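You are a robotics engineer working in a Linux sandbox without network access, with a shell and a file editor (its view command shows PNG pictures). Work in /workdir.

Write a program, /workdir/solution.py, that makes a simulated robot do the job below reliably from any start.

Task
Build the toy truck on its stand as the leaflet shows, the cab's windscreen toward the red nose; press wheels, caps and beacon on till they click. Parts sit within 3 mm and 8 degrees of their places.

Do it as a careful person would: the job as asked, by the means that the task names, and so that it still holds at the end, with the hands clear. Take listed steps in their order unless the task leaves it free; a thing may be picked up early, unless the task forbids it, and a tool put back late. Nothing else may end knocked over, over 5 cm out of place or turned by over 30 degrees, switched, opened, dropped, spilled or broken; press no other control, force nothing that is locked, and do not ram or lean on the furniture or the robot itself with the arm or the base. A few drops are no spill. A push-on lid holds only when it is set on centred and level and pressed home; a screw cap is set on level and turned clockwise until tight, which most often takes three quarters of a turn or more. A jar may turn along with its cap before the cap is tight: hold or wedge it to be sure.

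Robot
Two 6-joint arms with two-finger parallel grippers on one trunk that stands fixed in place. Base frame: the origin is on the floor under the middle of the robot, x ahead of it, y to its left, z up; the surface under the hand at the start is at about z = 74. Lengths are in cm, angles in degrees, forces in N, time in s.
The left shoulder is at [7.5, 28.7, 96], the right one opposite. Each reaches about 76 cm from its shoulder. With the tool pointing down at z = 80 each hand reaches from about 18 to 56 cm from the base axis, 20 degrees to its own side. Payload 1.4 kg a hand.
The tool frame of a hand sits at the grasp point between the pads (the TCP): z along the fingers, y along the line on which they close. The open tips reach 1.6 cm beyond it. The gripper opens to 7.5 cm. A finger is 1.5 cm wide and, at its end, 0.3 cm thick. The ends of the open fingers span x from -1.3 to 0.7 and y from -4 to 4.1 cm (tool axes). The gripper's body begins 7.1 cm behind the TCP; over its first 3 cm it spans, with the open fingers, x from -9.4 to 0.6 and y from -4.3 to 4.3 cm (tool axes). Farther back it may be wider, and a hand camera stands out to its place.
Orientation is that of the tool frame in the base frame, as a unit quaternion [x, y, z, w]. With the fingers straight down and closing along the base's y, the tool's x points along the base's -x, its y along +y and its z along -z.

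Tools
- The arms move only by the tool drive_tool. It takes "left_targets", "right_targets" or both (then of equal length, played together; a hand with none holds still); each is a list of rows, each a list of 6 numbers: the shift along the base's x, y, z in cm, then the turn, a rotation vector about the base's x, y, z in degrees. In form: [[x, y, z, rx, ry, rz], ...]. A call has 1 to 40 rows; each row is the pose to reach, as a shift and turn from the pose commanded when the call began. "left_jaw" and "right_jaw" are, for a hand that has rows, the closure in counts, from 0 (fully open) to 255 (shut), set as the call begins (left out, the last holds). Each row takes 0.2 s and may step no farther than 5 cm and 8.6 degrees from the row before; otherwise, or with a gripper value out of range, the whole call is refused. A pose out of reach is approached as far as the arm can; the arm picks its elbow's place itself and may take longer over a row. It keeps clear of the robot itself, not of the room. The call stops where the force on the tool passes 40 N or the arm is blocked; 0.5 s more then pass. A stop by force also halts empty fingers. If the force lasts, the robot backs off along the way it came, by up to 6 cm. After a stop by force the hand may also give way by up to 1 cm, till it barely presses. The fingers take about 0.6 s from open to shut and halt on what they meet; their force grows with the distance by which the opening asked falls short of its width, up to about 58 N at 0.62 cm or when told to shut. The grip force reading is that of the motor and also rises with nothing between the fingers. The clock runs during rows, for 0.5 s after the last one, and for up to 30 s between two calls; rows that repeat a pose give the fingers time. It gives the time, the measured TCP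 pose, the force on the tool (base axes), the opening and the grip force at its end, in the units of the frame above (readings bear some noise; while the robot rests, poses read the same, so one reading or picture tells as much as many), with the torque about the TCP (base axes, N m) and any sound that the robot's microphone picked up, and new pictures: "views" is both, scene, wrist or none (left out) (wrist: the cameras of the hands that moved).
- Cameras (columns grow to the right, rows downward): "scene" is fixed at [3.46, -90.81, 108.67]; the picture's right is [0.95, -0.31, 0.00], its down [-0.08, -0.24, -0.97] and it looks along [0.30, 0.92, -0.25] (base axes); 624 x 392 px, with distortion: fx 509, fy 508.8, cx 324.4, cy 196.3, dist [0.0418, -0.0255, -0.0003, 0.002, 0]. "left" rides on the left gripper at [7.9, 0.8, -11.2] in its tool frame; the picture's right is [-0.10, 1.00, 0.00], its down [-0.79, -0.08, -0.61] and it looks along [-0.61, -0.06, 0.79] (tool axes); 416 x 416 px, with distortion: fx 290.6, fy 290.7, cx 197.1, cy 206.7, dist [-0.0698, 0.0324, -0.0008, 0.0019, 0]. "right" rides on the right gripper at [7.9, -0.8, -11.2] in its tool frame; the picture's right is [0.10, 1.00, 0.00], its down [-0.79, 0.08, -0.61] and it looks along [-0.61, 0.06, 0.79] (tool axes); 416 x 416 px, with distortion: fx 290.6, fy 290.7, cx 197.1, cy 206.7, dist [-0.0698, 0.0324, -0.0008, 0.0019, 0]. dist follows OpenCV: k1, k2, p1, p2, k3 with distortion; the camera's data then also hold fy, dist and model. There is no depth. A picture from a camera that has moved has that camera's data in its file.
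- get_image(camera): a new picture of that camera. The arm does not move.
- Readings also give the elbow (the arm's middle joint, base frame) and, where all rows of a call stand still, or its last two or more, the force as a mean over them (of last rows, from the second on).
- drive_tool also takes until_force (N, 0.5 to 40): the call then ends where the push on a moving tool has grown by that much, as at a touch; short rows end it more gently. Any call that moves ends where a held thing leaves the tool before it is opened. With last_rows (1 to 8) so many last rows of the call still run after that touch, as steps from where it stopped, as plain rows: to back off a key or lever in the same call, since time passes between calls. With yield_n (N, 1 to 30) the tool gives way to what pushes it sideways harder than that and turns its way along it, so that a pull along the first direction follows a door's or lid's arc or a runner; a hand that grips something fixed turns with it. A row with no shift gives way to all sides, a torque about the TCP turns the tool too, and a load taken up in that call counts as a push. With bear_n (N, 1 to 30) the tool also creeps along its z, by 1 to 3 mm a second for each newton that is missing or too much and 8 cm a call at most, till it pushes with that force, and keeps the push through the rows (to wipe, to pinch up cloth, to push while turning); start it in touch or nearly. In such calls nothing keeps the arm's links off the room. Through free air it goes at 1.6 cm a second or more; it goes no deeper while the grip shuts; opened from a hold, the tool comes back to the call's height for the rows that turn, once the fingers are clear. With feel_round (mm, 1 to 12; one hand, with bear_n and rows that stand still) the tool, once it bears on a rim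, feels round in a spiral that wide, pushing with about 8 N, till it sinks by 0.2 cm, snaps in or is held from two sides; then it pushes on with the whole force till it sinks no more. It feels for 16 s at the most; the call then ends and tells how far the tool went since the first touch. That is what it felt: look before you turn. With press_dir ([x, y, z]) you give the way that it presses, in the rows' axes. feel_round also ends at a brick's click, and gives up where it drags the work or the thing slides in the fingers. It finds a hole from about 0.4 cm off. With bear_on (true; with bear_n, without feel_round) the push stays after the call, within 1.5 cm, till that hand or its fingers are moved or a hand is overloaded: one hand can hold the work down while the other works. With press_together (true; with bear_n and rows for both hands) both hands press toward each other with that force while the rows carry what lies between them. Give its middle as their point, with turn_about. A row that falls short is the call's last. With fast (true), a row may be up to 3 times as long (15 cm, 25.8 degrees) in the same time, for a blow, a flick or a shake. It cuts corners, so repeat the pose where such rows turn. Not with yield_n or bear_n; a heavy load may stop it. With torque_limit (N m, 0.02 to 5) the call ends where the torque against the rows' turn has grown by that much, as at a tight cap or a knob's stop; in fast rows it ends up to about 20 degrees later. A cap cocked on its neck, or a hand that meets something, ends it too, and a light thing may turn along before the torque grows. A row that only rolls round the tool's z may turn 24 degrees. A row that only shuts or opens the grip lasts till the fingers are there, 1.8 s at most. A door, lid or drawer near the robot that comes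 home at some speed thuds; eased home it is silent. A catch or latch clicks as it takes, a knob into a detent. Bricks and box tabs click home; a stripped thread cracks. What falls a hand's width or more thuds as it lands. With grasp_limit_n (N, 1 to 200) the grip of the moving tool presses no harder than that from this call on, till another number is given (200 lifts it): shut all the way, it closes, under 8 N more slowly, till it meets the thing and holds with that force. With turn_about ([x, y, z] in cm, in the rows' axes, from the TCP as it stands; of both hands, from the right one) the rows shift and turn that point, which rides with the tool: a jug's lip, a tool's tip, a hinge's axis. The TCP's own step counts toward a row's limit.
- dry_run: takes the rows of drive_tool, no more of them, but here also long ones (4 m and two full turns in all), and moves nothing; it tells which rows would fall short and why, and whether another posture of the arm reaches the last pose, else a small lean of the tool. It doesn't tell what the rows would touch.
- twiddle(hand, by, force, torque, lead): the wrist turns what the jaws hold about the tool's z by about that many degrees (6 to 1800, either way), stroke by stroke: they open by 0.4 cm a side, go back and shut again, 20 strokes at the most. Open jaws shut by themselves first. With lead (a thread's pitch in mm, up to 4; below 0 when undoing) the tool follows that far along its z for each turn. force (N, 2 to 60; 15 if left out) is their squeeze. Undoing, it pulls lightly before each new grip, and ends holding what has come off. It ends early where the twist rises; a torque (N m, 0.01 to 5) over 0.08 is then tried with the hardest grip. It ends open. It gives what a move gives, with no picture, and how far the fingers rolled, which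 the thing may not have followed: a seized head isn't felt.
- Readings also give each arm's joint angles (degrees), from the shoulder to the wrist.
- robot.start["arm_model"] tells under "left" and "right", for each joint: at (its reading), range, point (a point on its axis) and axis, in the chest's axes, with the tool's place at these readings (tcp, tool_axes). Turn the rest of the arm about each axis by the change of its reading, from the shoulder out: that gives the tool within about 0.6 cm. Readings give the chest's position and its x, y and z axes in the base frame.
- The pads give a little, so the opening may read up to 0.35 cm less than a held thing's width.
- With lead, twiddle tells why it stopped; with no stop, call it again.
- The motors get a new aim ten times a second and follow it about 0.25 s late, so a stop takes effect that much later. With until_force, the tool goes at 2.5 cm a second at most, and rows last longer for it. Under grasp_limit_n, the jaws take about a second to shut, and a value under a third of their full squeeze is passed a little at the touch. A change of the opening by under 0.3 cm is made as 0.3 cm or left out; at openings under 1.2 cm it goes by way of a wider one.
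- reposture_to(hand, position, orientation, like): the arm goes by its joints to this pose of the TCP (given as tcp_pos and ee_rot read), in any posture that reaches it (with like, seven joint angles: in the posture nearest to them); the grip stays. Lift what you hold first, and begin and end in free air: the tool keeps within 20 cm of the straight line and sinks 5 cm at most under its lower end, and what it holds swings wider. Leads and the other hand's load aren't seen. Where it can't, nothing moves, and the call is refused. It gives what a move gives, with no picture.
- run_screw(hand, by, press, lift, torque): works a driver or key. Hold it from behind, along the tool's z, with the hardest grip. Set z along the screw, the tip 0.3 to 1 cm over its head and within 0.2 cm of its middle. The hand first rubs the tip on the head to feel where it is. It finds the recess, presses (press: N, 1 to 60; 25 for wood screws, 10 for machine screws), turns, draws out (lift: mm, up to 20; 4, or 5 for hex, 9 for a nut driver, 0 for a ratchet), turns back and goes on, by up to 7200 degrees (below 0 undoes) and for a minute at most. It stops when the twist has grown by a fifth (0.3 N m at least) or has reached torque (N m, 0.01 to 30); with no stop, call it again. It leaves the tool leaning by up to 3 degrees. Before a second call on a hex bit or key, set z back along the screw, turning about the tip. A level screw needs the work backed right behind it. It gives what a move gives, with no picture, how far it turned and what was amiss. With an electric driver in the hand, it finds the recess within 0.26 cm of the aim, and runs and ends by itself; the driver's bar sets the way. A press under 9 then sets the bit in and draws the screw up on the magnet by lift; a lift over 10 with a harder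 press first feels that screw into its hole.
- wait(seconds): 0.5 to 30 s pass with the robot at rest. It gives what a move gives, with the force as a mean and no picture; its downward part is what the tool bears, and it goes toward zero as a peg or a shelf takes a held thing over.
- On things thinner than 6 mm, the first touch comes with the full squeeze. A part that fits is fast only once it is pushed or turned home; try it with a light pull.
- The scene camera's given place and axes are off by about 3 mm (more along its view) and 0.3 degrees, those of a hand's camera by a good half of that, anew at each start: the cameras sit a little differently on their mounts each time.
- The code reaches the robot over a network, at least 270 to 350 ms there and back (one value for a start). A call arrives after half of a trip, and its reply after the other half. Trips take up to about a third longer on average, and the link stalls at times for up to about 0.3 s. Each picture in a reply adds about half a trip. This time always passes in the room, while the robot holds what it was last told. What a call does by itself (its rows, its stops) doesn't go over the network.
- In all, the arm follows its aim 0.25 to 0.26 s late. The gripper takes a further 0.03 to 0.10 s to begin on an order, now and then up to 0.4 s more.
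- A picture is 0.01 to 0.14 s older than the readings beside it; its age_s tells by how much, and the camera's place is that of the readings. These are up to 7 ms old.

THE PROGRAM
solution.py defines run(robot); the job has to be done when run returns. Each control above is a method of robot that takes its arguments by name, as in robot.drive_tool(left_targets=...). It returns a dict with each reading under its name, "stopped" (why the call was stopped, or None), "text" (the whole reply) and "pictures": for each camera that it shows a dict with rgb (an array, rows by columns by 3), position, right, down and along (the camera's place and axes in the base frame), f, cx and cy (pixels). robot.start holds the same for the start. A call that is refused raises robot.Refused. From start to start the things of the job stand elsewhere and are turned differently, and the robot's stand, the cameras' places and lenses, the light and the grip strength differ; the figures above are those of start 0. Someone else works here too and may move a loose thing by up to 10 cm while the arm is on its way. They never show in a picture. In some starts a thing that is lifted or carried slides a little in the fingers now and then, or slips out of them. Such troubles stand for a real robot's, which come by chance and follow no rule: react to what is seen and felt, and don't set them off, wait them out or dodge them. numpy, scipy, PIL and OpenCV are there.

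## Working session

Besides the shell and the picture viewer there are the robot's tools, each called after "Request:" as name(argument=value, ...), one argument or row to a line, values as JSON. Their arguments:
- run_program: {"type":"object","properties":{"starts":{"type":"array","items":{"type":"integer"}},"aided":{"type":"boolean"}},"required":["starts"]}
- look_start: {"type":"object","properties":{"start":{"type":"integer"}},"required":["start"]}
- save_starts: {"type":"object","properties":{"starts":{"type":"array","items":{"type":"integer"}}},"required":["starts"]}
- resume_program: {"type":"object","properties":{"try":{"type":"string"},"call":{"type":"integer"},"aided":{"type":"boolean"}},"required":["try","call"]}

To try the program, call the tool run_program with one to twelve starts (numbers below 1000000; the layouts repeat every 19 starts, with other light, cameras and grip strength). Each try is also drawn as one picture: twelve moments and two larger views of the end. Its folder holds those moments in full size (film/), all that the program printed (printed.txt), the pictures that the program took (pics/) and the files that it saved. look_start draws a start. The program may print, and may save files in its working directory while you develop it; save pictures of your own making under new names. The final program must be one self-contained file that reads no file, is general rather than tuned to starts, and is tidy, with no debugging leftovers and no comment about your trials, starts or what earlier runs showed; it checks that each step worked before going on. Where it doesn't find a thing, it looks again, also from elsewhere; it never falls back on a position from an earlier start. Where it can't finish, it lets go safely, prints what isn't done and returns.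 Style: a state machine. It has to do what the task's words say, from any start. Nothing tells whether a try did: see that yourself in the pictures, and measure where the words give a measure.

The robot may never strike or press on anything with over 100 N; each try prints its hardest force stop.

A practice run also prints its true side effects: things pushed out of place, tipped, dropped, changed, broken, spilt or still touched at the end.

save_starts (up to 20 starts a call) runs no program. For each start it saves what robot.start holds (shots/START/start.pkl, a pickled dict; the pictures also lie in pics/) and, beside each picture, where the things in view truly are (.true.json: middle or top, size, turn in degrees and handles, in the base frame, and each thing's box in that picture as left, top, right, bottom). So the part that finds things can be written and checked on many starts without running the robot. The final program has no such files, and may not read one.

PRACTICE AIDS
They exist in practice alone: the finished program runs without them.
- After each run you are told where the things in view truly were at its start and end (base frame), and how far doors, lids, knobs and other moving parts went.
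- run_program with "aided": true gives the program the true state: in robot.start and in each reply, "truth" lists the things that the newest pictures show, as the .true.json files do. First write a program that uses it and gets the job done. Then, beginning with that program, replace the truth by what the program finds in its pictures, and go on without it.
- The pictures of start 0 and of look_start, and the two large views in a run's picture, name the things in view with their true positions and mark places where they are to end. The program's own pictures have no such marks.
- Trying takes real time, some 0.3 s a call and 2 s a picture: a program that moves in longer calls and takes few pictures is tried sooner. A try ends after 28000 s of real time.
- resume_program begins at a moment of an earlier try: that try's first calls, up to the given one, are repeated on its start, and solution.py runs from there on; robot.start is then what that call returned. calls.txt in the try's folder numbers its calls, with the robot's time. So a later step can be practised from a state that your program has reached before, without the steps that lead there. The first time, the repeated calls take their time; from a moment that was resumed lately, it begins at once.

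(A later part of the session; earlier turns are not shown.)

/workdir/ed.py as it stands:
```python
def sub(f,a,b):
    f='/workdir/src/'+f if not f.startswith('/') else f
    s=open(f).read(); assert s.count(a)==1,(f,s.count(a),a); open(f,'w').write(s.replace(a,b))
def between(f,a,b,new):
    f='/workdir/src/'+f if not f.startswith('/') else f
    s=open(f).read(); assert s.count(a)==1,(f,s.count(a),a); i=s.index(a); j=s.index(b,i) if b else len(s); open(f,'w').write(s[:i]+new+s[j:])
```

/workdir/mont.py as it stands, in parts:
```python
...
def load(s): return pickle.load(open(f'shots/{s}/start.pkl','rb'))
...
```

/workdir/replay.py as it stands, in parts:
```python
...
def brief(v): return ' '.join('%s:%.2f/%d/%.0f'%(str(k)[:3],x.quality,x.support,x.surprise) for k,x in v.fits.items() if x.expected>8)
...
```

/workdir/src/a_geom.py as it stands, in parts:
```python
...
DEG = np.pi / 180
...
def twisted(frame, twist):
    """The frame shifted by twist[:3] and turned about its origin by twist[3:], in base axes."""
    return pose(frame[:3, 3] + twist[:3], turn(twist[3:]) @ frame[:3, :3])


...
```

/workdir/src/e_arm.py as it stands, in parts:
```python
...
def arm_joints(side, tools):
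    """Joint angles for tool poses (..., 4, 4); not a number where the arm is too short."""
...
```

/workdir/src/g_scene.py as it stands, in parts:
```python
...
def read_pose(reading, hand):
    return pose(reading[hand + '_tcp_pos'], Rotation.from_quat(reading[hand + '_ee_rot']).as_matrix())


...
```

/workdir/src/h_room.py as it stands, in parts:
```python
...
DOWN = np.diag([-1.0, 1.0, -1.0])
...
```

```bash
cd /workdir; sed -n '/^choose/,$p' runs/007_start12/notes.txt | cut -c1-210 | head -130; echo; tail -32 runs/007_start0/notes.txt | head -12 | cut -c1-200
```

```text
choose @25 None left
study @25 motor left
  #26 l mat:0.64/21/0 cha:0.68/39/3 lea:0.72/10/0 mot:0.71/83/2 mot:0.65/78/4 mot:0.59/38/0 whe:0.59/14/1 whe:0.68/12/1
plan @26 motor left
  move left w 6.3 cost 2.4 z [ 0.14 -0.55 -0.82] [ 0.82 -0.   -0.57] from [50.46 23.92 75.96] to [45.54 -7.97 78.2 ] seat
pick @26 motor left
  #28 l mat:0.87/18/4 mot:0.76/102/2 mot:0.42/14/3 mot:0.64/84/2 whe:0.24/4/0!
  #29 l mat:0.80/15/1 mot:0.68/91/23 mot:0.62/63/5 whe:0.48/5/0!
  #34 l mat:0.76/12/2 mot:0.69/85/10 mot:0.69/48/4
bring @35 motor left
  #36 l cha:0.58/196/2 mot:0.52/64/1 lea:0.32/12/7! bat:0.30/14/1!
  #37 l cha:0.55/134/4 mot:0.54/67/0 lea:0.25/7/4! dec:0.47/21/2 bat:0.32/14/1!
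  #41 l cha:0.56/130/5 mot:0.56/63/0 lea:0.37/10/5! dec:0.48/22/1
  #47 l cha:0.57/129/5 mot:0.55/66/0 lea:0.30/8/5! dec:0.51/25/2
  #53 l cha:0.56/135/1 mot:0.54/66/0 lea:0.33/10/5! dec:0.48/22/0
insert @53 motor left
  at mouth off [0.16 0.11 1.03] ang [ 0.2 -0.3  0. ] F [ 2.1   0.81 -1.7 ] w 6.19 snd []
  cmd 0.60 off [0.21 0.13 0.99] ang [ 0.2 -0.4  0. ] F [ 1.2 -0.1 -0.5] w 6.19 snd []
  cmd 0.30 off [0.23 0.16 0.68] ang [ 0.4 -0.6 -0. ] F [-1.4 -1.4  0.9] w 6.19 snd []
  cmd 0.00 off [0.22 0.24 0.46] ang [ 0.4 -0.6  0.1] F [ 0.3 -0.4  0.5] w 6.19 snd []
  #58 l cha:0.57/120/1 mot:0.47/38/0 lea:0.39/10/5! dec:0.52/24/0
  end off [0.27 0.19 0.57] ang [ 0.4 -0.6 -0. ] F [-0.4  0.2 -2.9] w 6.19 snd []
  #60 l mat:0.69/8/0 cha:0.57/135/0 mot:0.66/59/18 lea:0.29/14/6!
  free off [0.24 0.15 0.2 ] ang [ 0.1 -6.1 -0.5] F [ 0.3  0.1 -1.3] w 6.78 snd []
choose @60 motor left
study @60 motor left
  #61 l mat:0.91/22/4 mot:0.28/5/4! mot:0.63/76/10
  #62 l mat:0.94/23/9 mot:0.67/78/1
plan @62 motor left
  move left w 6.3 cost 4.2 z [ 0.57  0.13 -0.81] [ 0.   -0.64 -0.77] from [60.85 24.88 74.75] to [43.38 26.14 76.49] rest
pick @62 motor left
  #63 l mat:0.94/19/4 mot:0.60/50/2 lea:0.34/2/0!
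  #64 l mat:0.89/17/4 mot:0.57/44/7
  #69 l mat:0.94/16/1 mot:0.33/18/6!
put_down @70 motor left
  #71 l mat:0.81/8/4 mot:0.52/49/12 mot:1.00/10/0 mot:0.54/14/11 whe:0.64/29/6
  #76 l mat:0.66/16/11 mot:0.69/93/12 mot:0.66/22/2 mot:0.54/17/4 whe:0.13/1/0! whe:0.63/32/0
plan @76 motor left
  move left w 1.86 cost 1.2 z [ 0.59 -0.03 -0.81] [-0.   -0.57 -0.82] from [43.66 26.74 76.28] to [50.84 -7.99 78.2 ] seat
pick @76 motor left
  #77 l mat:0.95/32/2 mot:0.67/65/5 lea:0.66/8/2 mot:0.57/66/3 whe:0.70/35/4
  #78 l mat:0.93/29/2 mot:0.68/66/3 mot:0.54/44/1 whe:0.73/38/1
  #83 l mat:0.95/30/2 mot:0.62/30/1 mot:0.56/45/2 whe:0.85/8/0 whe:0.74/37/0
bring @84 motor left
  #85 l mat:0.94/56/0 cha:0.62/108/2 mot:0.45/42/7 mot:0.49/30/0 lea:0.89/28/3 dec:0.42/6/0 cab:0.19/7/0! cap:0.60/11/0
  #86 l mat:0.93/54/1 cha:0.59/95/2 mot:0.45/42/1 mot:0.50/30/0 lea:0.89/24/2 dec:0.50/8/0 cab:0.28/31/1!
  #92 l mat:0.88/54/1 cha:0.60/113/1 mot:0.44/41/0 mot:0.47/29/0 lea:0.87/26/1 dec:0.36/3/0!
  #98 l mat:0.85/53/2 cha:0.63/112/3 mot:0.45/42/1 mot:0.48/29/0 lea:0.90/26/1 dec:0.36/3/0!
  #104 l mat:0.85/52/1 cha:0.64/109/1 mot:0.42/39/0 mot:0.50/30/0 lea:0.91/26/0 dec:0.37/5/0!
insert @104 motor left
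  at mouth off [ 0.1  -0.13  0.92] ang [-0.2 -0.1 -0.2] F [-1.6 -0.7 -1. ] w 1.79 snd []
  cmd 0.60 off [ 0.03 -0.09  0.75] ang [-0.4 -0.  -0.3] F [ 1.3  1.3 -0.3] w 1.79 snd []
  cmd 0.30 off [ 0.06 -0.16  0.51] ang [-0.4 -0.  -0.3] F [-3.79 -4.51  0.3 ] w 1.79 snd []
  cmd 0.00 off [ 0.17 -0.12  0.44] ang [-0.2 -0.4 -0.3] F [2.29 2.41 3.1 ] w 1.79 snd []
  #109 l mat:0.83/51/1 cha:0.63/102/0 mot:0.43/39/0 mot:0.48/28/0 lea:0.92/25/0 dec:0.39/4/0!
  end off [ 0.17 -0.11  0.67] ang [-0.2 -0.4 -0.3] F [-3.09 -3.71 -0.8 ] w 1.79 snd []
  #111 l mat:0.86/55/1 cha:0.63/107/0 mot:0.49/48/0 mot:0.44/47/22 lea:0.89/29/0 dec:0.54/11/1 cap:0.51/13/0
  free off [-0.08  0.03  0.3 ] ang [ 0.3 -3.   0.9] F [ 0.7  0.3 -1. ] w 2.40 snd []
choose @111 motor left
study @111 motor left
  #112 l mat:0.98/16/0 cha:0.66/165/2 mot:0.59/45/0 mot:0.22/10/2! lea:0.62/18/3 mot:0.59/56/11
  #113 l mat:0.91/13/0 cha:0.62/46/1 lea:0.54/10/1 mot:0.50/47/10
  #114 l mat:0.71/18/0 cha:0.64/51/1 lea:0.76/25/6 dec:0.75/73/3 mot:0.32/32/3! whe:0.74/18/1
  #116 l mat:0.97/20/1 lea:0.86/14/17 mot:0.62/60/9 whe:0.15/1/2!
choose @116 motor left
study @116 motor left
  #117 l mat:0.76/21/2 lea:0.50/5/1! mot:0.60/81/10 whe:0.27/3/0! whe:0.73/29/0
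  #118 l mat:0.82/32/5 mot:0.66/72/5 whe:0.69/28/2 whe:0.51/13/1
plan @118 motor left
  move left w 6.3 cost 2.3 z [-0.03 -0.56 -0.83] [ 0.82 -0.   -0.57] from [31.97 31.56 74.83] to [45.55  0.34 78.2 ] seat
pick @118 motor left
  #119 l mat:0.84/21/3 mot:0.72/78/1 whe:0.61/20/2
  #120 l mat:0.83/19/3 mot:0.68/71/2 whe:0.43/6/0
  #125 l mat:0.76/14/7 mot:0.72/79/2 whe:0.42/5/1!
bring @126 motor left
  #127 l mat:0.64/8/0 cha:0.60/127/1 mot:0.58/31/1 mot:0.32/20/41! mot:0.59/58/2 lea:0.08/2/2!
  #128 l mat:0.54/5/0! cha:0.53/52/4 mot:0.63/31/1 mot:0.04/1/6! mot:0.42/39/0 lea:0.15/3/2! dec:0.29/15/2!
  #134 l mat:0.48/4/0! cha:0.55/57/1 mot:0.63/30/0 mot:0.05/2/7! mot:0.46/45/1 lea:0.11/2/1! dec:0.49/22/5
  #140 l mat:0.49/4/0! cha:0.56/46/5 mot:0.65/31/1 mot:0.06/2/8! mot:0.39/37/1! lea:0.09/2/1! dec:0.35/17/1!
  #146 l mat:0.47/4/0! cha:0.55/57/2 mot:0.64/32/0 mot:0.06/2/8! mot:0.45/42/0 lea:0.12/2/2! dec:0.55/26/2
insert @146 motor left
  at mouth off [ 0.09 -0.04  0.92] ang [-0.2  0.2 -0.1] F [-2.8  -0.51 -1.  ] w 6.19 snd []
  cmd 0.60 off [ 0.07 -0.03  0.73] ang [-0.3  0.3 -0. ] F [-2.39 -2.11  0.5 ] w 6.19 snd []
  cmd 0.30 off [ 0.07 -0.04  0.5 ] ang [-0.3  0.4  0. ] F [-1.1 -0.4 -0.2] w 6.19 snd []
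  cmd 0.00 off [0.13 0.3  0.39] ang [ 0.4 -0.2  0.3] F [-0.8 -1.2  1. ] w 6.19 snd []
  #151 l mat:0.59/5/0! cha:0.53/52/3 mot:0.51/26/0 mot:0.04/2/0! mot:0.32/21/0! lea:0.11/2/2! dec:0.24/12/4!
  end off [0.18 0.12 0.49] ang [ 0.1 -0.1 -0. ] F [ 1.5  1.2 -1.6] w 6.19 snd []
  #153 l mat:0.60/7/0 cha:0.58/79/2 mot:0.57/29/0 mot:0.34/22/33! mot:0.56/58/11 lea:0.06/1/2!
  free off [0.15 0.17 0.19] ang [-0.6 -4.2  1.3] F [-0.6  1.1 -2.1] w 6.78 snd []
choose @153 motor left

  #41 l mat:0.85/18/6 mot:0.51/53/1 lea:0.69/6/0 mot:0.38/37/2! mot:0.52/53/2
  #46 l mat:0.82/14/10 mot:0.42/26/4 lea:0.55/5/1! mot:0.51/39/2 mot:0.50/48/3
bring @47 motor left
Traceback (most recent call last):
  File "solution.py", line 2085, in start_job
    job.run(getattr(job,state))
    ~~~~~~~^^^^^^^^^^^^^^^^^^^^
  File "solution.py", line 1879, in run
    state = state()
  File "solution.py", line 2074, in g
    r=f(self)
  File "solution.py", line 2005, in bring
```

View /workdir/runs/007_start12/film.png

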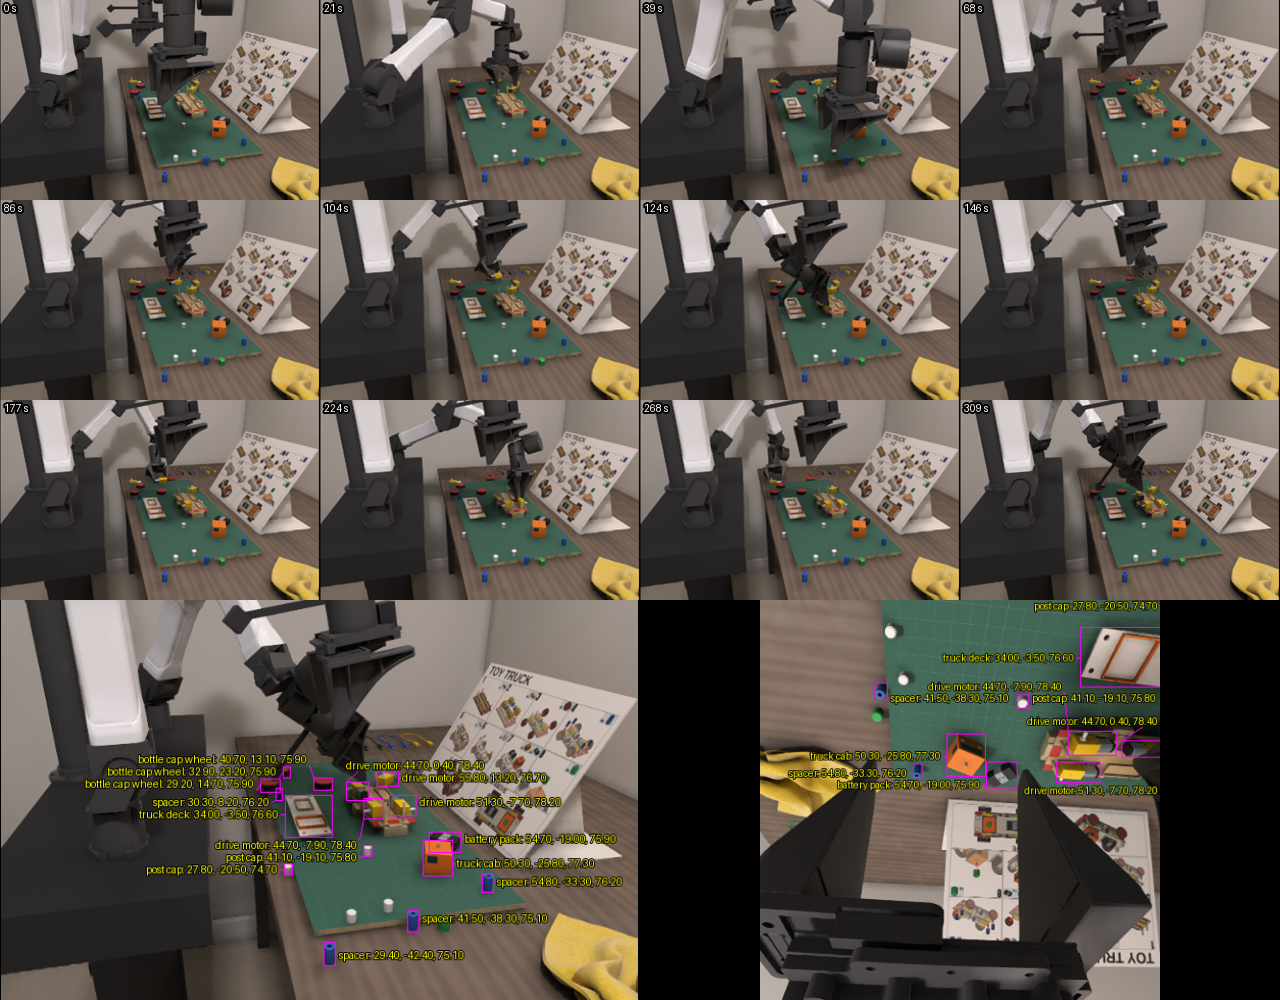

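```bash
cd /workdir; python3 - <<'EOF'
from ed import *
between('/workdir/replay.py',"def loadlog(d):","def brief(",'''def records(f):
    f=open(f,'rb'); out=[]
    try:
        while 1: out.append(pickle.load(f))
    except EOFError: return out
def loadlog(d,pics=True):
    log=records(d+'/log.pkl')
    if len(log)==1: log=log[0]
    for n,kw,r in log:
        for p in r['pictures'].values():
            if pics: p['rgb']=cv2.imdecode(p['rgb'],1)
    return log
''')
EOF
cat > t18.py <<'EOF'
from replay import *
np.set_printoptions(precision=2,suppress=True,linewidth=200,sign=' ')
log=loadlog(sys.argv[1],False); h='left'; s=1
cmd=read_pose(log[0][2],h); cmd[:3,:3]=DOWN; qc0=arm_joints(s,cmd); qm0=qc0
for i,(n,kw,r) in enumerate(log):
    if h+'_targets' not in kw: continue
    row=np.array(kw[h+'_targets'][-1])*[1,1,1,DEG,DEG,DEG]; cmd=twisted(cmd,row)
    M=read_pose(r,h); qc,qm=arm_joints(s,cmd),arm_joints(s,M)
    if int(sys.argv[2])<=i<=int(sys.argv[3]): print('%3d n%2d'%(i,len(kw[h+'_targets'])),'dcmd',((qc-qc0)/DEG).clip(-9,9),'dmeas',((qm-qm0)/DEG).clip(-9,9),'c-m',(qc-qm)/DEG,(cmd-M)[:3,3])
    qc0,qm0=qc,qm
print(log[50][2]['text'])
EOF
python3 t18.py runs/007_start12 28 108 | sed 's/  */ /g'
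```

```text
 28 n 3 dcmd [ 0.22 1.78 -0.24 -2.14 -0. -0.14] dmeas [ 0.23 1.81 -0.27 -1.93 -0. -0.09] c-m [-0.09 0.11 0.05 -0.3 -0.54 0.18] [ 0.07 -0.02 0.03]
 29 n 4 dcmd [-0.25 3.13 1.37 -3.72 -0. 0.13] dmeas [-0.37 3.33 1.03 -3.53 -0.16 -0.1 ] c-m [ 0.03 -0.09 0.39 -0.49 -0.38 0.41] [-0.02 -0.1 0.02]
 30 n 2 dcmd [-0.31 1.73 0.23 -2. 0.32 0.08] dmeas [-0.21 1.54 0.45 -2.15 0. 0.17] c-m [-0.07 0.09 0.18 -0.34 -0.06 0.31] [-0. 0.04 -0.11]
 31 n 2 dcmd [ 0.21 -0.41 -0.69 0.6 0.16 -0.22] dmeas [ 0.04 -0.16 -0.55 0.23 0.23 0.08] c-m [ 0.11 -0.16 0.03 0.03 -0.14 0.01] [ 0.02 -0.11 0.13]
 32 n 2 dcmd [ 0.04 -0.18 0.7 0.07 -0.5 -0.18] dmeas [ 0.15 -0.11 0.51 0.01 -0.18 -0.39] c-m [-0. -0.23 0.22 0.08 -0.46 0.22] [-0.06 -0.1 0.19]
 33 n 3 dcmd [-0. 0.1 0. -0.15 -0. -0. ] dmeas [ 0.07 -0.01 0.22 -0.25 -0.15 0.08] c-m [-0.07 -0.12 -0. 0.19 -0.31 0.13] [ 0.01 -0.01 0.15]
 35 n 4 dcmd [-0.09 -4.96 -0.69 5.26 0.03 -0.19] dmeas [-0.2 -4.67 -0.73 5.35 -0.02 -0.19] c-m [ 0.04 -0.42 0.03 0.09 -0.26 0.13] [ 0.07 -0.07 0.34]
 36 n31 dcmd [ 9. -1.09 -2.35 -9. 9. -9. ] dmeas [ 9. -1.75 -1.87 -9. 9. -9. ] c-m [ 0.05 0.25 -0.45 0.32 0.22 0.47] [ 0.05 -0.09 -0. ]
 37 n 4 dcmd [-0.08 2.75 -0.5 -2.55 0.43 0.54] dmeas [-0.01 2.98 -0.69 -2.38 0.5 0.13] c-m [-0.02 0.02 -0.26 0.15 0.15 0.88] [ 0.09 -0.1 0.11]
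 38 n 2 dcmd [ 0.09 0.23 -0.32 0.95 -0.01 0.56] dmeas [ 0.21 0.48 -0.82 1.22 0.24 1.02] c-m [-0.13 -0.23 0.25 -0.12 -0.1 0.42] [ 0.05 0.07 0.08]
 39 n 2 dcmd [-0.2 -0.4 0.7 -0.6 -0.5 -0.41] dmeas [-0.27 -0.3 1.01 -0.94 -0.21 -0.15] c-m [-0.06 -0.33 -0.06 0.22 -0.39 0.16] [ 0.02 -0.1 0.23]
 40 n 2 dcmd [ 0.2 0. -0.7 0.6 0.09 -0.07] dmeas [ 0.17 -0.09 -0.43 0.5 -0.01 0.04] c-m [-0.03 -0.24 -0.33 0.32 -0.28 0.05] [ 0.07 -0.17 0.3 ]
 42 n 2 dcmd [ 0.07 0.27 -0.23 0.23 -0.03 -0.04] dmeas [ 0.02 -0.01 0.11 -0.11 -0.18 -0.3 ] c-m [ 0.01 0.04 -0.66 0.66 -0.14 0.31] [ 0.07 -0.2 0.19]
 43 n 2 dcmd [ 0.04 -0.11 0.01 -0. 0.41 0.4 ] dmeas [ 0.2 0.08 -0.52 0.54 0.42 0.33] c-m [-0.15 -0.16 -0.14 0.11 -0.15 0.38] [ 0.13 -0.04 0.17]
 44 n 2 dcmd [-0.2 -0.13 0.71 -0.6 -0.5 -0.41] dmeas [-0.15 -0.13 0.53 -0.18 -0.11 -0.14] c-m [-0.19 -0.16 0.03 -0.31 -0.54 0.11] [ 0.13 -0.1 0.12]
 45 n 2 dcmd [ 0.2 0.23 -0.7 -0.15 -0. -0. ] dmeas [ 0.08 0.09 -0.62 -0.27 -0.17 -0.08] c-m [-0.07 -0.02 -0.04 -0.19 -0.38 0.18] [ 0.05 -0.13 0.03]
 46 n 2 dcmd [-0.2 -0.23 0.7 -0. 0.5 0.11] dmeas [-0.15 -0.1 0.75 -0.14 0.06 0.05] c-m [-0.12 -0.15 -0.09 -0.05 0.06 0.24] [ 0.15 -0.01 0.2 ]
 48 n 2 dcmd [-0.11 0.47 -0.84 0.89 0.12 0.32] dmeas [-0.12 0.25 -0.9 0.85 0.02 0.22] c-m [-0.11 0.06 -0.03 -0.01 0.16 0.35] [ 0.09 0.08 -0.02]
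 49 n 2 dcmd [ 0.18 -0.4 0.71 -0.61 -0.01 -0.37] dmeas [ 0.07 -0.18 1.19 -1.05 -0.04 -0.19] c-m [ 0. -0.15 -0.51 0.43 0.19 0.17] [ 0.14 -0.14 0.35]
 50 n 2 dcmd [ 0.01 0.01 -0.7 0.6 -0. -0.01] dmeas [ 0.13 0.07 -0.76 0.32 0.23 0.13] c-m [-0.12 -0.21 -0.45 0.71 -0.04 0.03] [ 0.12 -0.01 0.29]
 51 n 2 dcmd [-0.2 0. 0.7 -0. -0.5 -0.05] dmeas [-0.14 -0.06 0.34 0.63 -0.23 -0.04] c-m [-0.17 -0.15 -0.09 0.07 -0.31 0.01] [ 0.11 -0.01 0.12]
 52 n 2 dcmd [ 0.2 0. -0.7 -0.6 0.49 -0.01] dmeas [ 0.07 -0.01 -0.53 -0.5 0.11 -0.04] c-m [-0.04 -0.14 -0.25 -0.03 0.07 0.04] [ 0.15 -0.11 0.28]
 54 n 3 dcmd [ 0. 0.32 0.07 -0.39 0. 0. ] dmeas [ 0.05 0.09 -0.12 -0.03 -0.05 0.05] c-m [-0.09 0.09 -0.07 -0.4 0.12 -0.01] [ 0.16 -0.03 0.05]
 55 n 3 dcmd [ 0. 0.39 0.08 -0.47 0. 0. ] dmeas [-0. 0.42 0.23 -0.91 0.01 -0.12] c-m [-0.09 0.07 -0.22 0.04 0.11 0.12] [ 0.13 -0.01 0.07]
 56 n 3 dcmd [ 0. 0.4 0.07 -0.47 0. 0. ] dmeas [-0.07 0.36 -0.08 -0.28 -0. 0.06] c-m [-0.02 0.11 -0.07 -0.14 0.11 0.06] [ 0.06 -0.02 -0.01]
 57 n 2 dcmd [-0. -0.61 -0.11 0.72 -0. -0. ] dmeas [ 0.12 -0.05 -0.25 0.47 0.16 0.12] c-m [-0.13 -0.45 0.07 0.1 -0.04 -0.07] [ 0.11 0.04 0.34]
 59 n 3 dcmd [-0. 0.01 0. 0. -0. 0.08] dmeas [ 0.03 -0.07 0.13 -0.15 0.08 -0.05] c-m [-0.16 -0.37 -0.05 0.25 -0.12 0.06] [ 0.12 0.03 0.29]
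 60 n 4 dcmd [-0.15 -4.27 -1.7 6.28 -0.17 0.05] dmeas [-0.19 -4.45 -1.4 5.62 -0.21 -0.2 ] c-m [-0.12 -0.2 -0.35 0.91 -0.09 0.31] [ 0.03 0.08 0.19]
 61 n22 dcmd [-9. -1.26 5.56 9. -9. -9. ] dmeas [-9. -1.43 5.03 9. -9. -9. ] c-m [ 0.14 -0.03 0.18 0.06 -0.16 -0.05] [-0.13 -0.13 -0.1 ]
 62 n 5 dcmd [ 6.25 2.02 8.83 -9. 9. -9. ] dmeas [ 6.17 1.69 9. -9. 9. -9. ] c-m [ 0.22 0.3 -0.34 0.13 0.67 0.05] [ 0.05 -0.05 0.01]
 63 n22 dcmd [-9. 4.29 -9. 9. -9. 9. ] dmeas [-9. 4.36 -9. 9. -9. 9. ] c-m [-0.16 0.24 -0.48 0.22 -0.45 0.33] [ 0.14 -0.03 0. ]
 64 n 4 dcmd [-0.3 2.4 1.26 -4.09 -0.03 -0.04] dmeas [-0.23 2.5 0.67 -3.58 -0.06 0.12] c-m [-0.23 0.13 0.11 -0.29 -0.43 0.17] [ 0.02 0.08 -0.14]
 65 n 2 dcmd [-0.25 1.53 0.07 -1.69 -0.22 -0.42] dmeas [-0.32 1.44 0.19 -1.64 -0.01 -0.08] c-m [-0.16 0.22 -0.01 -0.34 -0.64 -0.17] [ 0.06 -0.03 -0.16]
 66 n 2 dcmd [ 0.21 -0.39 -0.45 -0.16 -0.23 0.01] dmeas [ 0.04 -0.07 -0.37 -0.66 -0.67 -0.22] c-m [ 0.01 -0.1 -0.09 0.16 -0.19 0.06] [ 0.02 -0.07 0.1 ]
 67 n 2 dcmd [ 0.01 0.03 0.46 0.6 0.48 0.41] dmeas [ 0.1 -0.15 0.94 -0.06 0.52 0.12] c-m [-0.08 0.07 -0.57 0.82 -0.23 0.35] [ 0.02 -0.02 0.09]
 68 n 3 dcmd [ 0. -0. 0. -0.15 0. -0.07] dmeas [-0.07 0.06 -0.41 0.34 -0.04 -0.06] c-m [-0.01 0.01 -0.16 0.33 -0.19 0.33] [-0.03 -0.06 0.01]
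 70 n 4 dcmd [-0.05 -4.21 -1.79 5.75 -0.39 -0.08] dmeas [ 0.21 -4.08 -1.45 5.55 0.09 0.07] c-m [-0.28 -0.12 -0.5 0.53 -0.66 0.18] [ 0.14 0.04 0.27]
 71 n23 dcmd [-9. 1.6 9. 9. -9. 9. ] dmeas [-9. 1.42 9. 9. -9. 9. ] c-m [-0.07 0.07 0.16 -0.12 -0.82 0.52] [ 0.06 -0.11 0.1 ]
 72 n 2 dcmd [ 0.84 0.71 1.12 -2.87 2.28 1.17] dmeas [ 0.7 1.03 0.66 -2.54 1.41 1.1 ] c-m [ 0.07 -0.25 0.62 -0.46 0.05 0.59] [-0.12 -0.08 -0.05]
 73 n 2 dcmd [ 0.02 -0.44 0.12 -0.01 0.08 -0. ] dmeas [ 0.13 -0.39 0.46 -0.16 0.25 0.1 ] c-m [-0.03 -0.3 0.28 -0.31 -0.12 0.48] [ 0.07 0. 0.11]
 74 n 2 dcmd [-0.2 -0.05 -0.7 0.59 -0.33 -0.09] dmeas [-0.14 -0.27 -0.35 0.19 -0.05 0.16] c-m [-0.09 -0.08 -0.07 0.1 -0.39 0.23] [ 0.1 -0. 0.16]
 75 n 3 dcmd [ 0. 0. 0. 0. 0. 0.] dmeas [ 0.1 -0.05 -0.15 0.21 0.11 0.02] c-m [-0.18 -0.03 0.08 -0.11 -0.51 0.21] [ 0.07 0.03 0.1 ]
 76 n 4 dcmd [ 0. -5.15 -0.82 5.74 0.01 -0.14] dmeas [-0.2 -4.92 -0.62 5.3 -0.1 -0.06] c-m [ 0.02 -0.27 -0.12 0.32 -0.39 0.12] [ 0.09 -0.07 0.3 ]
 77 n23 dcmd [ 9. -9. 9. -9. 9. -9.] dmeas [ 9. -9. 9. -9. 9. -9.] c-m [-0.06 0.46 -0.3 -0.15 -0.14 0.05] [ 0.15 -0.02 -0.11]
 78 n 4 dcmd [ 0.64 5.12 -1.03 -3.87 1.28 -0.08] dmeas [ 0.63 5.39 -0.78 -4.22 1.01 -0.04] c-m [-0.05 0.19 -0.56 0.21 0.14 0.01] [ 0.27 0.04 0.1 ]
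 79 n 2 dcmd [-0.25 2.36 1.12 -2.71 -0.65 0.11] dmeas [-0.02 2.46 0.76 -2.61 -0. 0.13] c-m [-0.28 0.08 -0.2 0.1 -0.51 -0.01] [ 0.08 0.02 0.01]
 80 n 2 dcmd [-0.01 -0.39 -0.7 0.45 -0.07 0.01] dmeas [-0.17 -0.05 -0.53 -0.01 -0.18 -0.14] c-m [-0.12 -0.26 -0.36 0.56 -0.4 0.13] [ 0.13 -0.06 0.21]
 81 n 2 dcmd [ 0.19 -0.13 0.71 0.16 0.5 0.4 ] dmeas [ 0.26 -0.27 0.68 0.18 0.2 0.1 ] c-m [-0.18 -0.11 -0.34 0.54 -0.1 0.43] [ 0.08 0.04 0.12]
 82 n 3 dcmd [ 0. 0. 0. 0. 0. 0.] dmeas [ 0.04 -0.05 0.01 0.05 0.09 0.26] c-m [-0.22 -0.06 -0.34 0.49 -0.19 0.18] [ 0.09 0.06 0.1 ]
 84 n 4 dcmd [-0.07 -6.8 -2.36 8.86 -0.26 -0.1 ] dmeas [-0.01 -6.85 -2.22 8.86 0. -0.02] c-m [-0.29 -0.01 -0.48 0.49 -0.45 0.1 ] [ 0.15 0.03 0.14]
 85 n16 dcmd [ 9. 9. -9. 9. -9. -9.] dmeas [ 9. 9. -9. 9. -9. -9.] c-m [ 0.15 0.99 -1.82 1.09 -0.19 -0.04] [-0.08 -0.19 -0.07]
 86 n 4 dcmd [ 0.14 0.14 4.74 -4.68 0.51 0.55] dmeas [ 0.12 -0.1 5.35 -4.82 0.12 0.08] c-m [ 0.16 1.24 -2.43 1.23 0.19 0.43] [ 0.09 -0.22 -0.02]
 87 n 2 dcmd [ 0.09 0.06 -0.56 0.33 0.07 0.11] dmeas [ 0.12 0.02 -0.36 0.08 -0.04 -0.06] c-m [ 0.14 1.27 -2.63 1.48 0.31 0.61] [ 0.09 -0.16 0.01]
 88 n 2 dcmd [-0. -0.08 -0. -0.6 0.07 0.12] dmeas [ 0.09 0.35 -1.14 0.06 0.31 0.29] c-m [ 0.05 0.84 -1.5 0.82 0.06 0.44] [ 0.02 -0.08 -0.1 ]
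 89 n 2 dcmd [-0.2 -0.36 0.97 -0.07 -0.5 -0.41] dmeas [-0.15 0.05 0.55 0.06 -0.16 -0.03] c-m [-0.01 0.43 -1.07 0.69 -0.27 0.05] [ 0.01 -0.1 0.11]
 90 n 2 dcmd [ 0.2 -0.33 0.37 -0.1 0.29 -0. ] dmeas [ 0.15 -0.24 0.59 -0.25 0.07 0.03] c-m [ 0.04 0.34 -1.28 0.84 -0.05 0.02] [ 0.07 -0.12 0.28]
 91 n 2 dcmd [-0.2 -0.06 -0.43 0.06 -0.19 -0. ] dmeas [-0.19 0.24 -1.53 0.84 -0.04 -0.07] c-m [ 0.04 0.04 -0.19 0.06 -0.2 0.09] [-0.03 -0.1 0.08]
 93 n 2 dcmd [ 0.2 -0.3 1.26 -0.63 0.48 0.03] dmeas [ 0.17 -1.34 3.81 -2.18 0.13 0.16] c-m [ 0.07 1.08 -2.73 1.62 0.15 -0.04] [ 0.21 -0.18 0.26]
 94 n 2 dcmd [-0.2 0.85 -2.31 1.25 -0.27 -0.03] dmeas [-0.13 1.11 -3.04 1.5 -0.12 -0.08] c-m [-0. 0.82 -2. 1.36 0. 0.01] [ 0.08 -0.06 0.15]
 95 n 2 dcmd [ 0.2 -0.43 0.76 -0.64 0.26 -0.01] dmeas [ 0.04 0.06 -0.7 0.41 -0.03 -0.06] c-m [ 0.15 0.33 -0.54 0.31 0.3 0.06] [-0.03 -0.07 -0.08]
 96 n 2 dcmd [-0. -0.25 1.32 -0.5 -0. -0.01] dmeas [ 0.04 -0.78 3.01 -1.68 0.13 0.13] c-m [ 0.11 0.86 -2.23 1.49 0.17 -0.07] [ 0.09 -0.14 0.21]
 97 n 2 dcmd [-0.03 0.45 -1.49 0.95 -0.13 -0.04] dmeas [ 0.02 0.52 -2.45 1.47 -0.09 -0.1 ] c-m [ 0.06 0.79 -1.27 0.98 0.13 -0.02] [-0.05 0.01 -0.19]
 99 n 2 dcmd [ 0.13 0.26 0.36 -0.29 -0.06 0.14] dmeas [ 0.04 -0.01 0.92 -0.55 -0.07 -0.04] c-m [ 0.15 1.06 -1.84 1.24 0.14 0.16] [-0.07 -0.1 -0.18]
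100 n 2 dcmd [ 0.01 -0.19 -0. 0.6 0.1 0.33] dmeas [ 0.04 0.14 -0.23 0.64 0.13 0.13] c-m [ 0.13 0.73 -1.61 1.19 0.12 0.36] [-0.07 -0.09 0.03]
101 n 2 dcmd [-0.01 -0.21 0.13 -0.61 -0.02 -0.29] dmeas [ 0.1 0.03 0. -0.29 -0.01 -0. ] c-m [ 0.02 0.49 -1.49 0.88 0.11 0.08] [ 0.13 -0.09 0.23]
102 n 2 dcmd [-0.2 -0.1 0.13 -0.08 0.02 -0.12] dmeas [-0.11 0.05 -0.2 0.07 0.09 -0.02] c-m [-0.06 0.34 -1.16 0.72 0.04 -0.02] [ 0.15 -0.01 0.22]
103 n 2 dcmd [ 0.2 -0.15 0.34 -0.16 -0.5 -0. ] dmeas [ 0.14 0.24 -0.77 0.66 -0.33 -0.09] c-m [-0. -0.05 -0.05 -0.1 -0.12 0.06] [ 0.04 -0.07 0.1 ]
105 n 3 dcmd [-0. 0.1 0.38 -0.48 -0. -0. ] dmeas [-0.09 -0.08 0.55 -0.42 -0.03 -0.09] c-m [ 0.09 0.13 -0.22 -0.16 -0.09 0.15] [ 0.02 -0.16 0.02]
106 n 3 dcmd [-0. 0.13 0.43 -0.56 -0. -0. ] dmeas [ 0.06 -0.07 0.68 -0.65 0.02 0.07] c-m [ 0.03 0.32 -0.48 -0.07 -0.11 0.09] [ 0.08 -0.13 -0.04]
107 n 3 dcmd [-0. 0.14 0.41 -0.55 -0. -0. ] dmeas [ 0. -0.18 0.64 -0.81 -0.17 0.04] c-m [ 0.03 0.64 -0.71 0.2 0.06 0.05] [ 0.04 -0.04 -0.27]
108 n 2 dcmd [ 0. -0.2 -0.61 0.81 0. 0. ] dmeas [-0.05 -0.01 -0.36 0.35 -0.02 0.05] c-m [ 0.07 0.45 -0.96 0.66 0.08 0. ] [-0. -0.06 0. ]
clock: 127.9
left_tcp_pos: [44.17, -7.85, 80.51]
left_ee_rot: [0.004, 0.881, 0.007, 0.473]
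left_ft_force: [-0.2, 1.5, -0.8]
left_ft_torque: [-0.07, 0.0, -0.02]
left_grip_width: 6.19
left_finger_force: 59.2
left_joint angles: [54.9, 47.2, 0.0, 92.8, -0.5, 133.3, 37.6]
left_elbow: [18.31, 12.51, 113.91]
right_tcp_pos: [32.41, -29.73, 101.58]
right_ee_rot: [0.002, 0.996, 0.002, 0.085]
right_ft_force: [0.8, 0.2, -0.2]
right_ft_torque: [-0.01, -0.01, 0.03]
right_grip_width: 7.5
right_finger_force: 0.1
right_joint angles: [0.4, -0.6, 0.0, 96.1, 74.8, 89.9, 0.6]
right_elbow: [7.72, -29.99, 122.39]
left joints allow a turn about the tool's z of: [160.0, -80.0]
chest position: [-0.01, 0.01, 96.0]
chest axes: [[1.0, 0.0, 0.0], [0.0, 1.0, 0.0], [0.0, 0.0, 1.0]]
```

```bash
cd /workdir; ls; wc -l src/*.py *.py; cat build.py ed.py rec.py e2.py
```

```text
ba.pkl
ba.py
build.py
c1.py
cal0.pkl
cams0.pkl
dev.py
e1.py
e2.py
ed.py
g1.py
geo.py
kin.py
m2.py
m3.py
mont.py
pics
rec.py
replay.py
runs
sheet.py
shots
solution.py
src
start0
t1.py
t10.py
t11.py
t12.py
t13.py
t14.py
t15.py
t16.py
t17.py
t18.py
t2.py
t3.py
t4.py
t5.py
t6.py
t7.py
t8.py
t9.py
v
xlib.py
   109 src/a_geom.py
   151 src/b_shapes.py
   168 src/c_parts.py
   276 src/d_vision.py
    75 src/e_arm.py
   158 src/f_belief.py
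   318 src/g_scene.py
   171 src/h_room.py
   157 src/i_hand.py
   276 src/j_plan.py
   154 src/k_job.py
    26 ba.py
     4 build.py
    22 c1.py
    25 dev.py
    34 e1.py
    25 e2.py
     6 ed.py
    18 g1.py
    26 geo.py
    34 kin.py
    18 m2.py
    14 m3.py
     8 mont.py
    72 rec.py
    30 replay.py
    16 sheet.py
  2114 solution.py
    24 t1.py
    34 t10.py
    13 t11.py
    22 t12.py
    18 t13.py
    24 t14.py
    25 t15.py
    47 t16.py
    15 t17.py
    11 t18.py
    79 t2.py
    33 t3.py
    31 t4.py
    28 t5.py
     9 t6.py
    21 t7.py
    16 t8.py
    12 t9.py
    63 xlib.py
  5030 total
import glob,sys
src=''.join(open(f).read() for f in sorted(glob.glob('/workdir/src/*.py')))
for extra in sys.argv[1:]: src+='\n\n'+open(extra).read()
open('/workdir/solution.py','w').write(src); compile(src,'solution.py','exec'); print(len(src.splitlines()),'lines')
def sub(f,a,b):
    f='/workdir/src/'+f if not f.startswith('/') else f
    s=open(f).read(); assert s.count(a)==1,(f,s.count(a),a); open(f,'w').write(s.replace(a,b))
def between(f,a,b,new):
    f='/workdir/src/'+f if not f.startswith('/') else f
    s=open(f).read(); assert s.count(a)==1,(f,s.count(a),a); i=s.index(a); j=s.index(b,i) if b else len(s); open(f,'w').write(s[:i]+new+s[j:])
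import pickle, time, traceback, os, sys, types, re
np.set_printoptions(precision=2,suppress=True,linewidth=220)
cv2.setNumThreads(1)
START=int(re.findall(r'start(\d+)',os.getcwd())[0]) if 'start' in os.getcwd() else -1
class Rec:
    def __init__(s,robot):
        s.robot=robot; s.start=robot.start; s.Refused=robot.Refused; s.log=[]; s.t0=time.time(); s.inside=0; s.n=0; s.keep('start',{},robot.start)
    def keep(s,n,kw,r):
        r=dict(r); r['pictures']={k:dict(p,rgb=cv2.imencode('.png',p['rgb'],[cv2.IMWRITE_PNG_COMPRESSION,1])[1]) for k,p in r.get('pictures',{}).items() if k!='scene'}
        s.last=r
        with open('log.pkl','ab') as f: pickle.dump((n,kw,r),f)
    def __getattr__(s,name):
        if name.startswith('__'): raise AttributeError(name)
        def call(**kw):
            t=time.time(); r=getattr(s.robot,name)(**kw); s.inside+=time.time()-t; s.n+=1; s.keep(name,kw,r)
            note('  #%d %s stop=%s'%(s.n,name,r.get('stopped'))) if r.get('stopped') else None
            return r
        return call
KINDS={k.name:k for k in [CHASSIS,MAT,LEAFLET]+LOOSE_KINDS}
class Pk(pickle.Pickler):
    def persistent_id(s,o):
        if isinstance(o,Kind): return ('kind',o.name)
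        if isinstance(o,Shape):
            for k in KINDS.values():
                if k.shape is o: return ('shape',k.name)
        if isinstance(o,Rec): return ('robot',0)
        if isinstance(o,(View,Patch,Edges)): return ('none',0)
        if isinstance(o,type) and globals().get(o.__name__) is o and o.__module__==Job.__module__: return ('class',o.__name__)
        if isinstance(o,dict) and 'pictures' in o: return ('dict',{k:v for k,v in o.items() if k!='pictures'})
class Up(pickle.Unpickler):
    def persistent_load(s,p):
        return {'kind':lambda:KINDS[p[1]],'shape':lambda:KINDS[p[1]].shape,'robot':lambda:s.robot,'none':lambda:None,'class':lambda:globals()[p[1]],'dict':lambda:p[1]}[p[0]]()
def note(*a):
    with open('notes.txt','a') as f: print(*a,file=f)
def checkpoint(job,robot,state):
    os.makedirs('ck',exist_ok=True)
    for l in job.scene.lenses.values(): l.__dict__.setdefault('x',0)
    maps={h:(l.__dict__.pop('maps'),l.__dict__.pop('inside')) for h,l in job.scene.lenses.items()}
    with open('ck/%d.pkl'%robot.n,'wb') as f: Pk(f).dump((job,state))
    for h,l in job.scene.lenses.items(): l.maps,l.inside=maps[h]
    if not os.path.exists('ck/maps.pkl'): pickle.dump(maps,open('ck/maps.pkl','wb'))
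def restore(folder,n,robot):
    u=Up(open('%s/ck/%d.pkl'%(folder,n),'rb')); u.robot=robot; job,state=u.load(); maps=pickle.load(open(folder+'/ck/maps.pkl','rb'))
    for h,l in job.scene.lenses.items(): l.maps,l.inside=maps[h]
    if robot: robot.n=n
    return job,state
def brief(v): return ' '.join('%s:%.2f/%d/%.0f%s'%(str(k)[:3],x.quality,x.support,x.surprise,'' if x.taken else '!') for k,x in v.fits.items() if x.expected>8)
ROBOT=[None]
_observe=Scene.observe
def _obs(self,hand,picture):
    v=_observe(self,hand,picture); n=ROBOT[0].n; note('  #%d %s %s'%(n,hand[0],brief(v)))
    with open('seen.pkl','ab') as f: pickle.dump((n,hand,v.camera,self.lenses[hand].casts[-15:],self.frame(hand),self.openings[hand],[(t.kind.name,self.frame(t),t in v.fits and v.fits[t].taken) for t in self.things]),f)
    return v
Scene.observe=_obs
def wrap(name):
    f=getattr(Job,name)
    def g(self):
        checkpoint(self,ROBOT[0],name); note('%s @%d %s %s'%(name,ROBOT[0].n,self.thing,self.hand))
        r=f(self)
        if name=='plan' and self.move and r==self.pick:
            m=self.move; note('  move',m.hand,'w',m.width,'cost %.1f'%m.cost,'z',(m.source@m.grasp)[:3,2],(m.target@m.grasp)[:3,2],'from',m.source[:3,3],'to',m.target[:3,3],'seat' if m.seat else 'rest')
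        return r
    g.__name__=name; setattr(Job,name,g)
def start_job(robot,states,resume=None):
    r=Rec(robot); ROBOT[0]=r
    for s in states: wrap(s)
    try:
        if resume: job,state=restore('/workdir/runs/'+resume[0],resume[1],r); state=resume[2] if len(resume)>2 else state
        else: job,state=Job(r),'find_chassis'
        job.run(getattr(job,state))
    except Exception: print(traceback.format_exc()[-900:]); note(traceback.format_exc())
    print('calls',r.n,'real %.0f in calls %.0f cpu %.0f'%(time.time()-r.t0,r.inside,time.process_time()))
def offs(job):
    seat=job.move.seat; F=job.scene.frame(job.thing); S=seat.pose()@job.spin; B=job.scene.frame(seat.base.thing)[:3,:3]
    tw=twist_between(S,F)
    ang=angle_between(F[:3,2],S[:3,2])/DEG if job.thing.kind.spun else B.T@tw[3:]/DEG
    r=job.hand.reading; h=job.hand.name
    return 'off %s ang %s F %s w %.2f snd %s'%(B.T@tw[:3],np.round(ang,1),B.T@np.array(r[h+'_ft_force']),r[h+'_grip_width'],[v for k,v in r.items() if 'sound' in k or 'heard' in k])
def insert(self):
    hand,seat=self.hand,self.move.seat
    note('  at mouth',offs(self))
    depths=np.arange(seat.stroke,seat.short-0.25,-0.3 if seat.stroke<2 else -0.6)
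    if seat.kind in (WHEEL,CAP,BEACON): depths=np.r_[depths,-0.5,-0.8,-1.1,-1.4]
    top=self.aim(seat.pose(seat.stroke+0.25)@self.spin); d=seat.inward; prev=seat.stroke+0.25
    for depth in depths:
        v=d*(prev-depth); prev=depth
        hand.take(hand.robot.drive_tool(**{hand.name+'_targets':[list(v/2)+[0,0,0]]+[list(v)+[0,0,0]]*2,'views':'wrist' if seat.kind is WHEEL else 'none'}))
        note('  cmd %.2f'%depth,offs(self))
        if 'click' in hand.reading['text']: note(hand.reading['text']); prev=depth; break
    back=(seat.pose()[:3,3]-self.scene.frame(self.thing)[:3,3])@d-prev
    if back>0.1: hand.take(hand.robot.drive_tool(**{hand.name+'_targets':[list(-d*back)+[0,0,0]]*2,'views':'none'}))
    hand.look(); note('  end',offs(self))
    seat.thing=self.thing; self.thing.fitted=True
    self.let_go(seat.base.thing,spread(0.1,3)); note('  free',offs(self))
    return self.choose
Job.insert=insert
def run(robot): start_job(robot,['survey','choose','study','plan','pick','put_down','bring','insert'])
```

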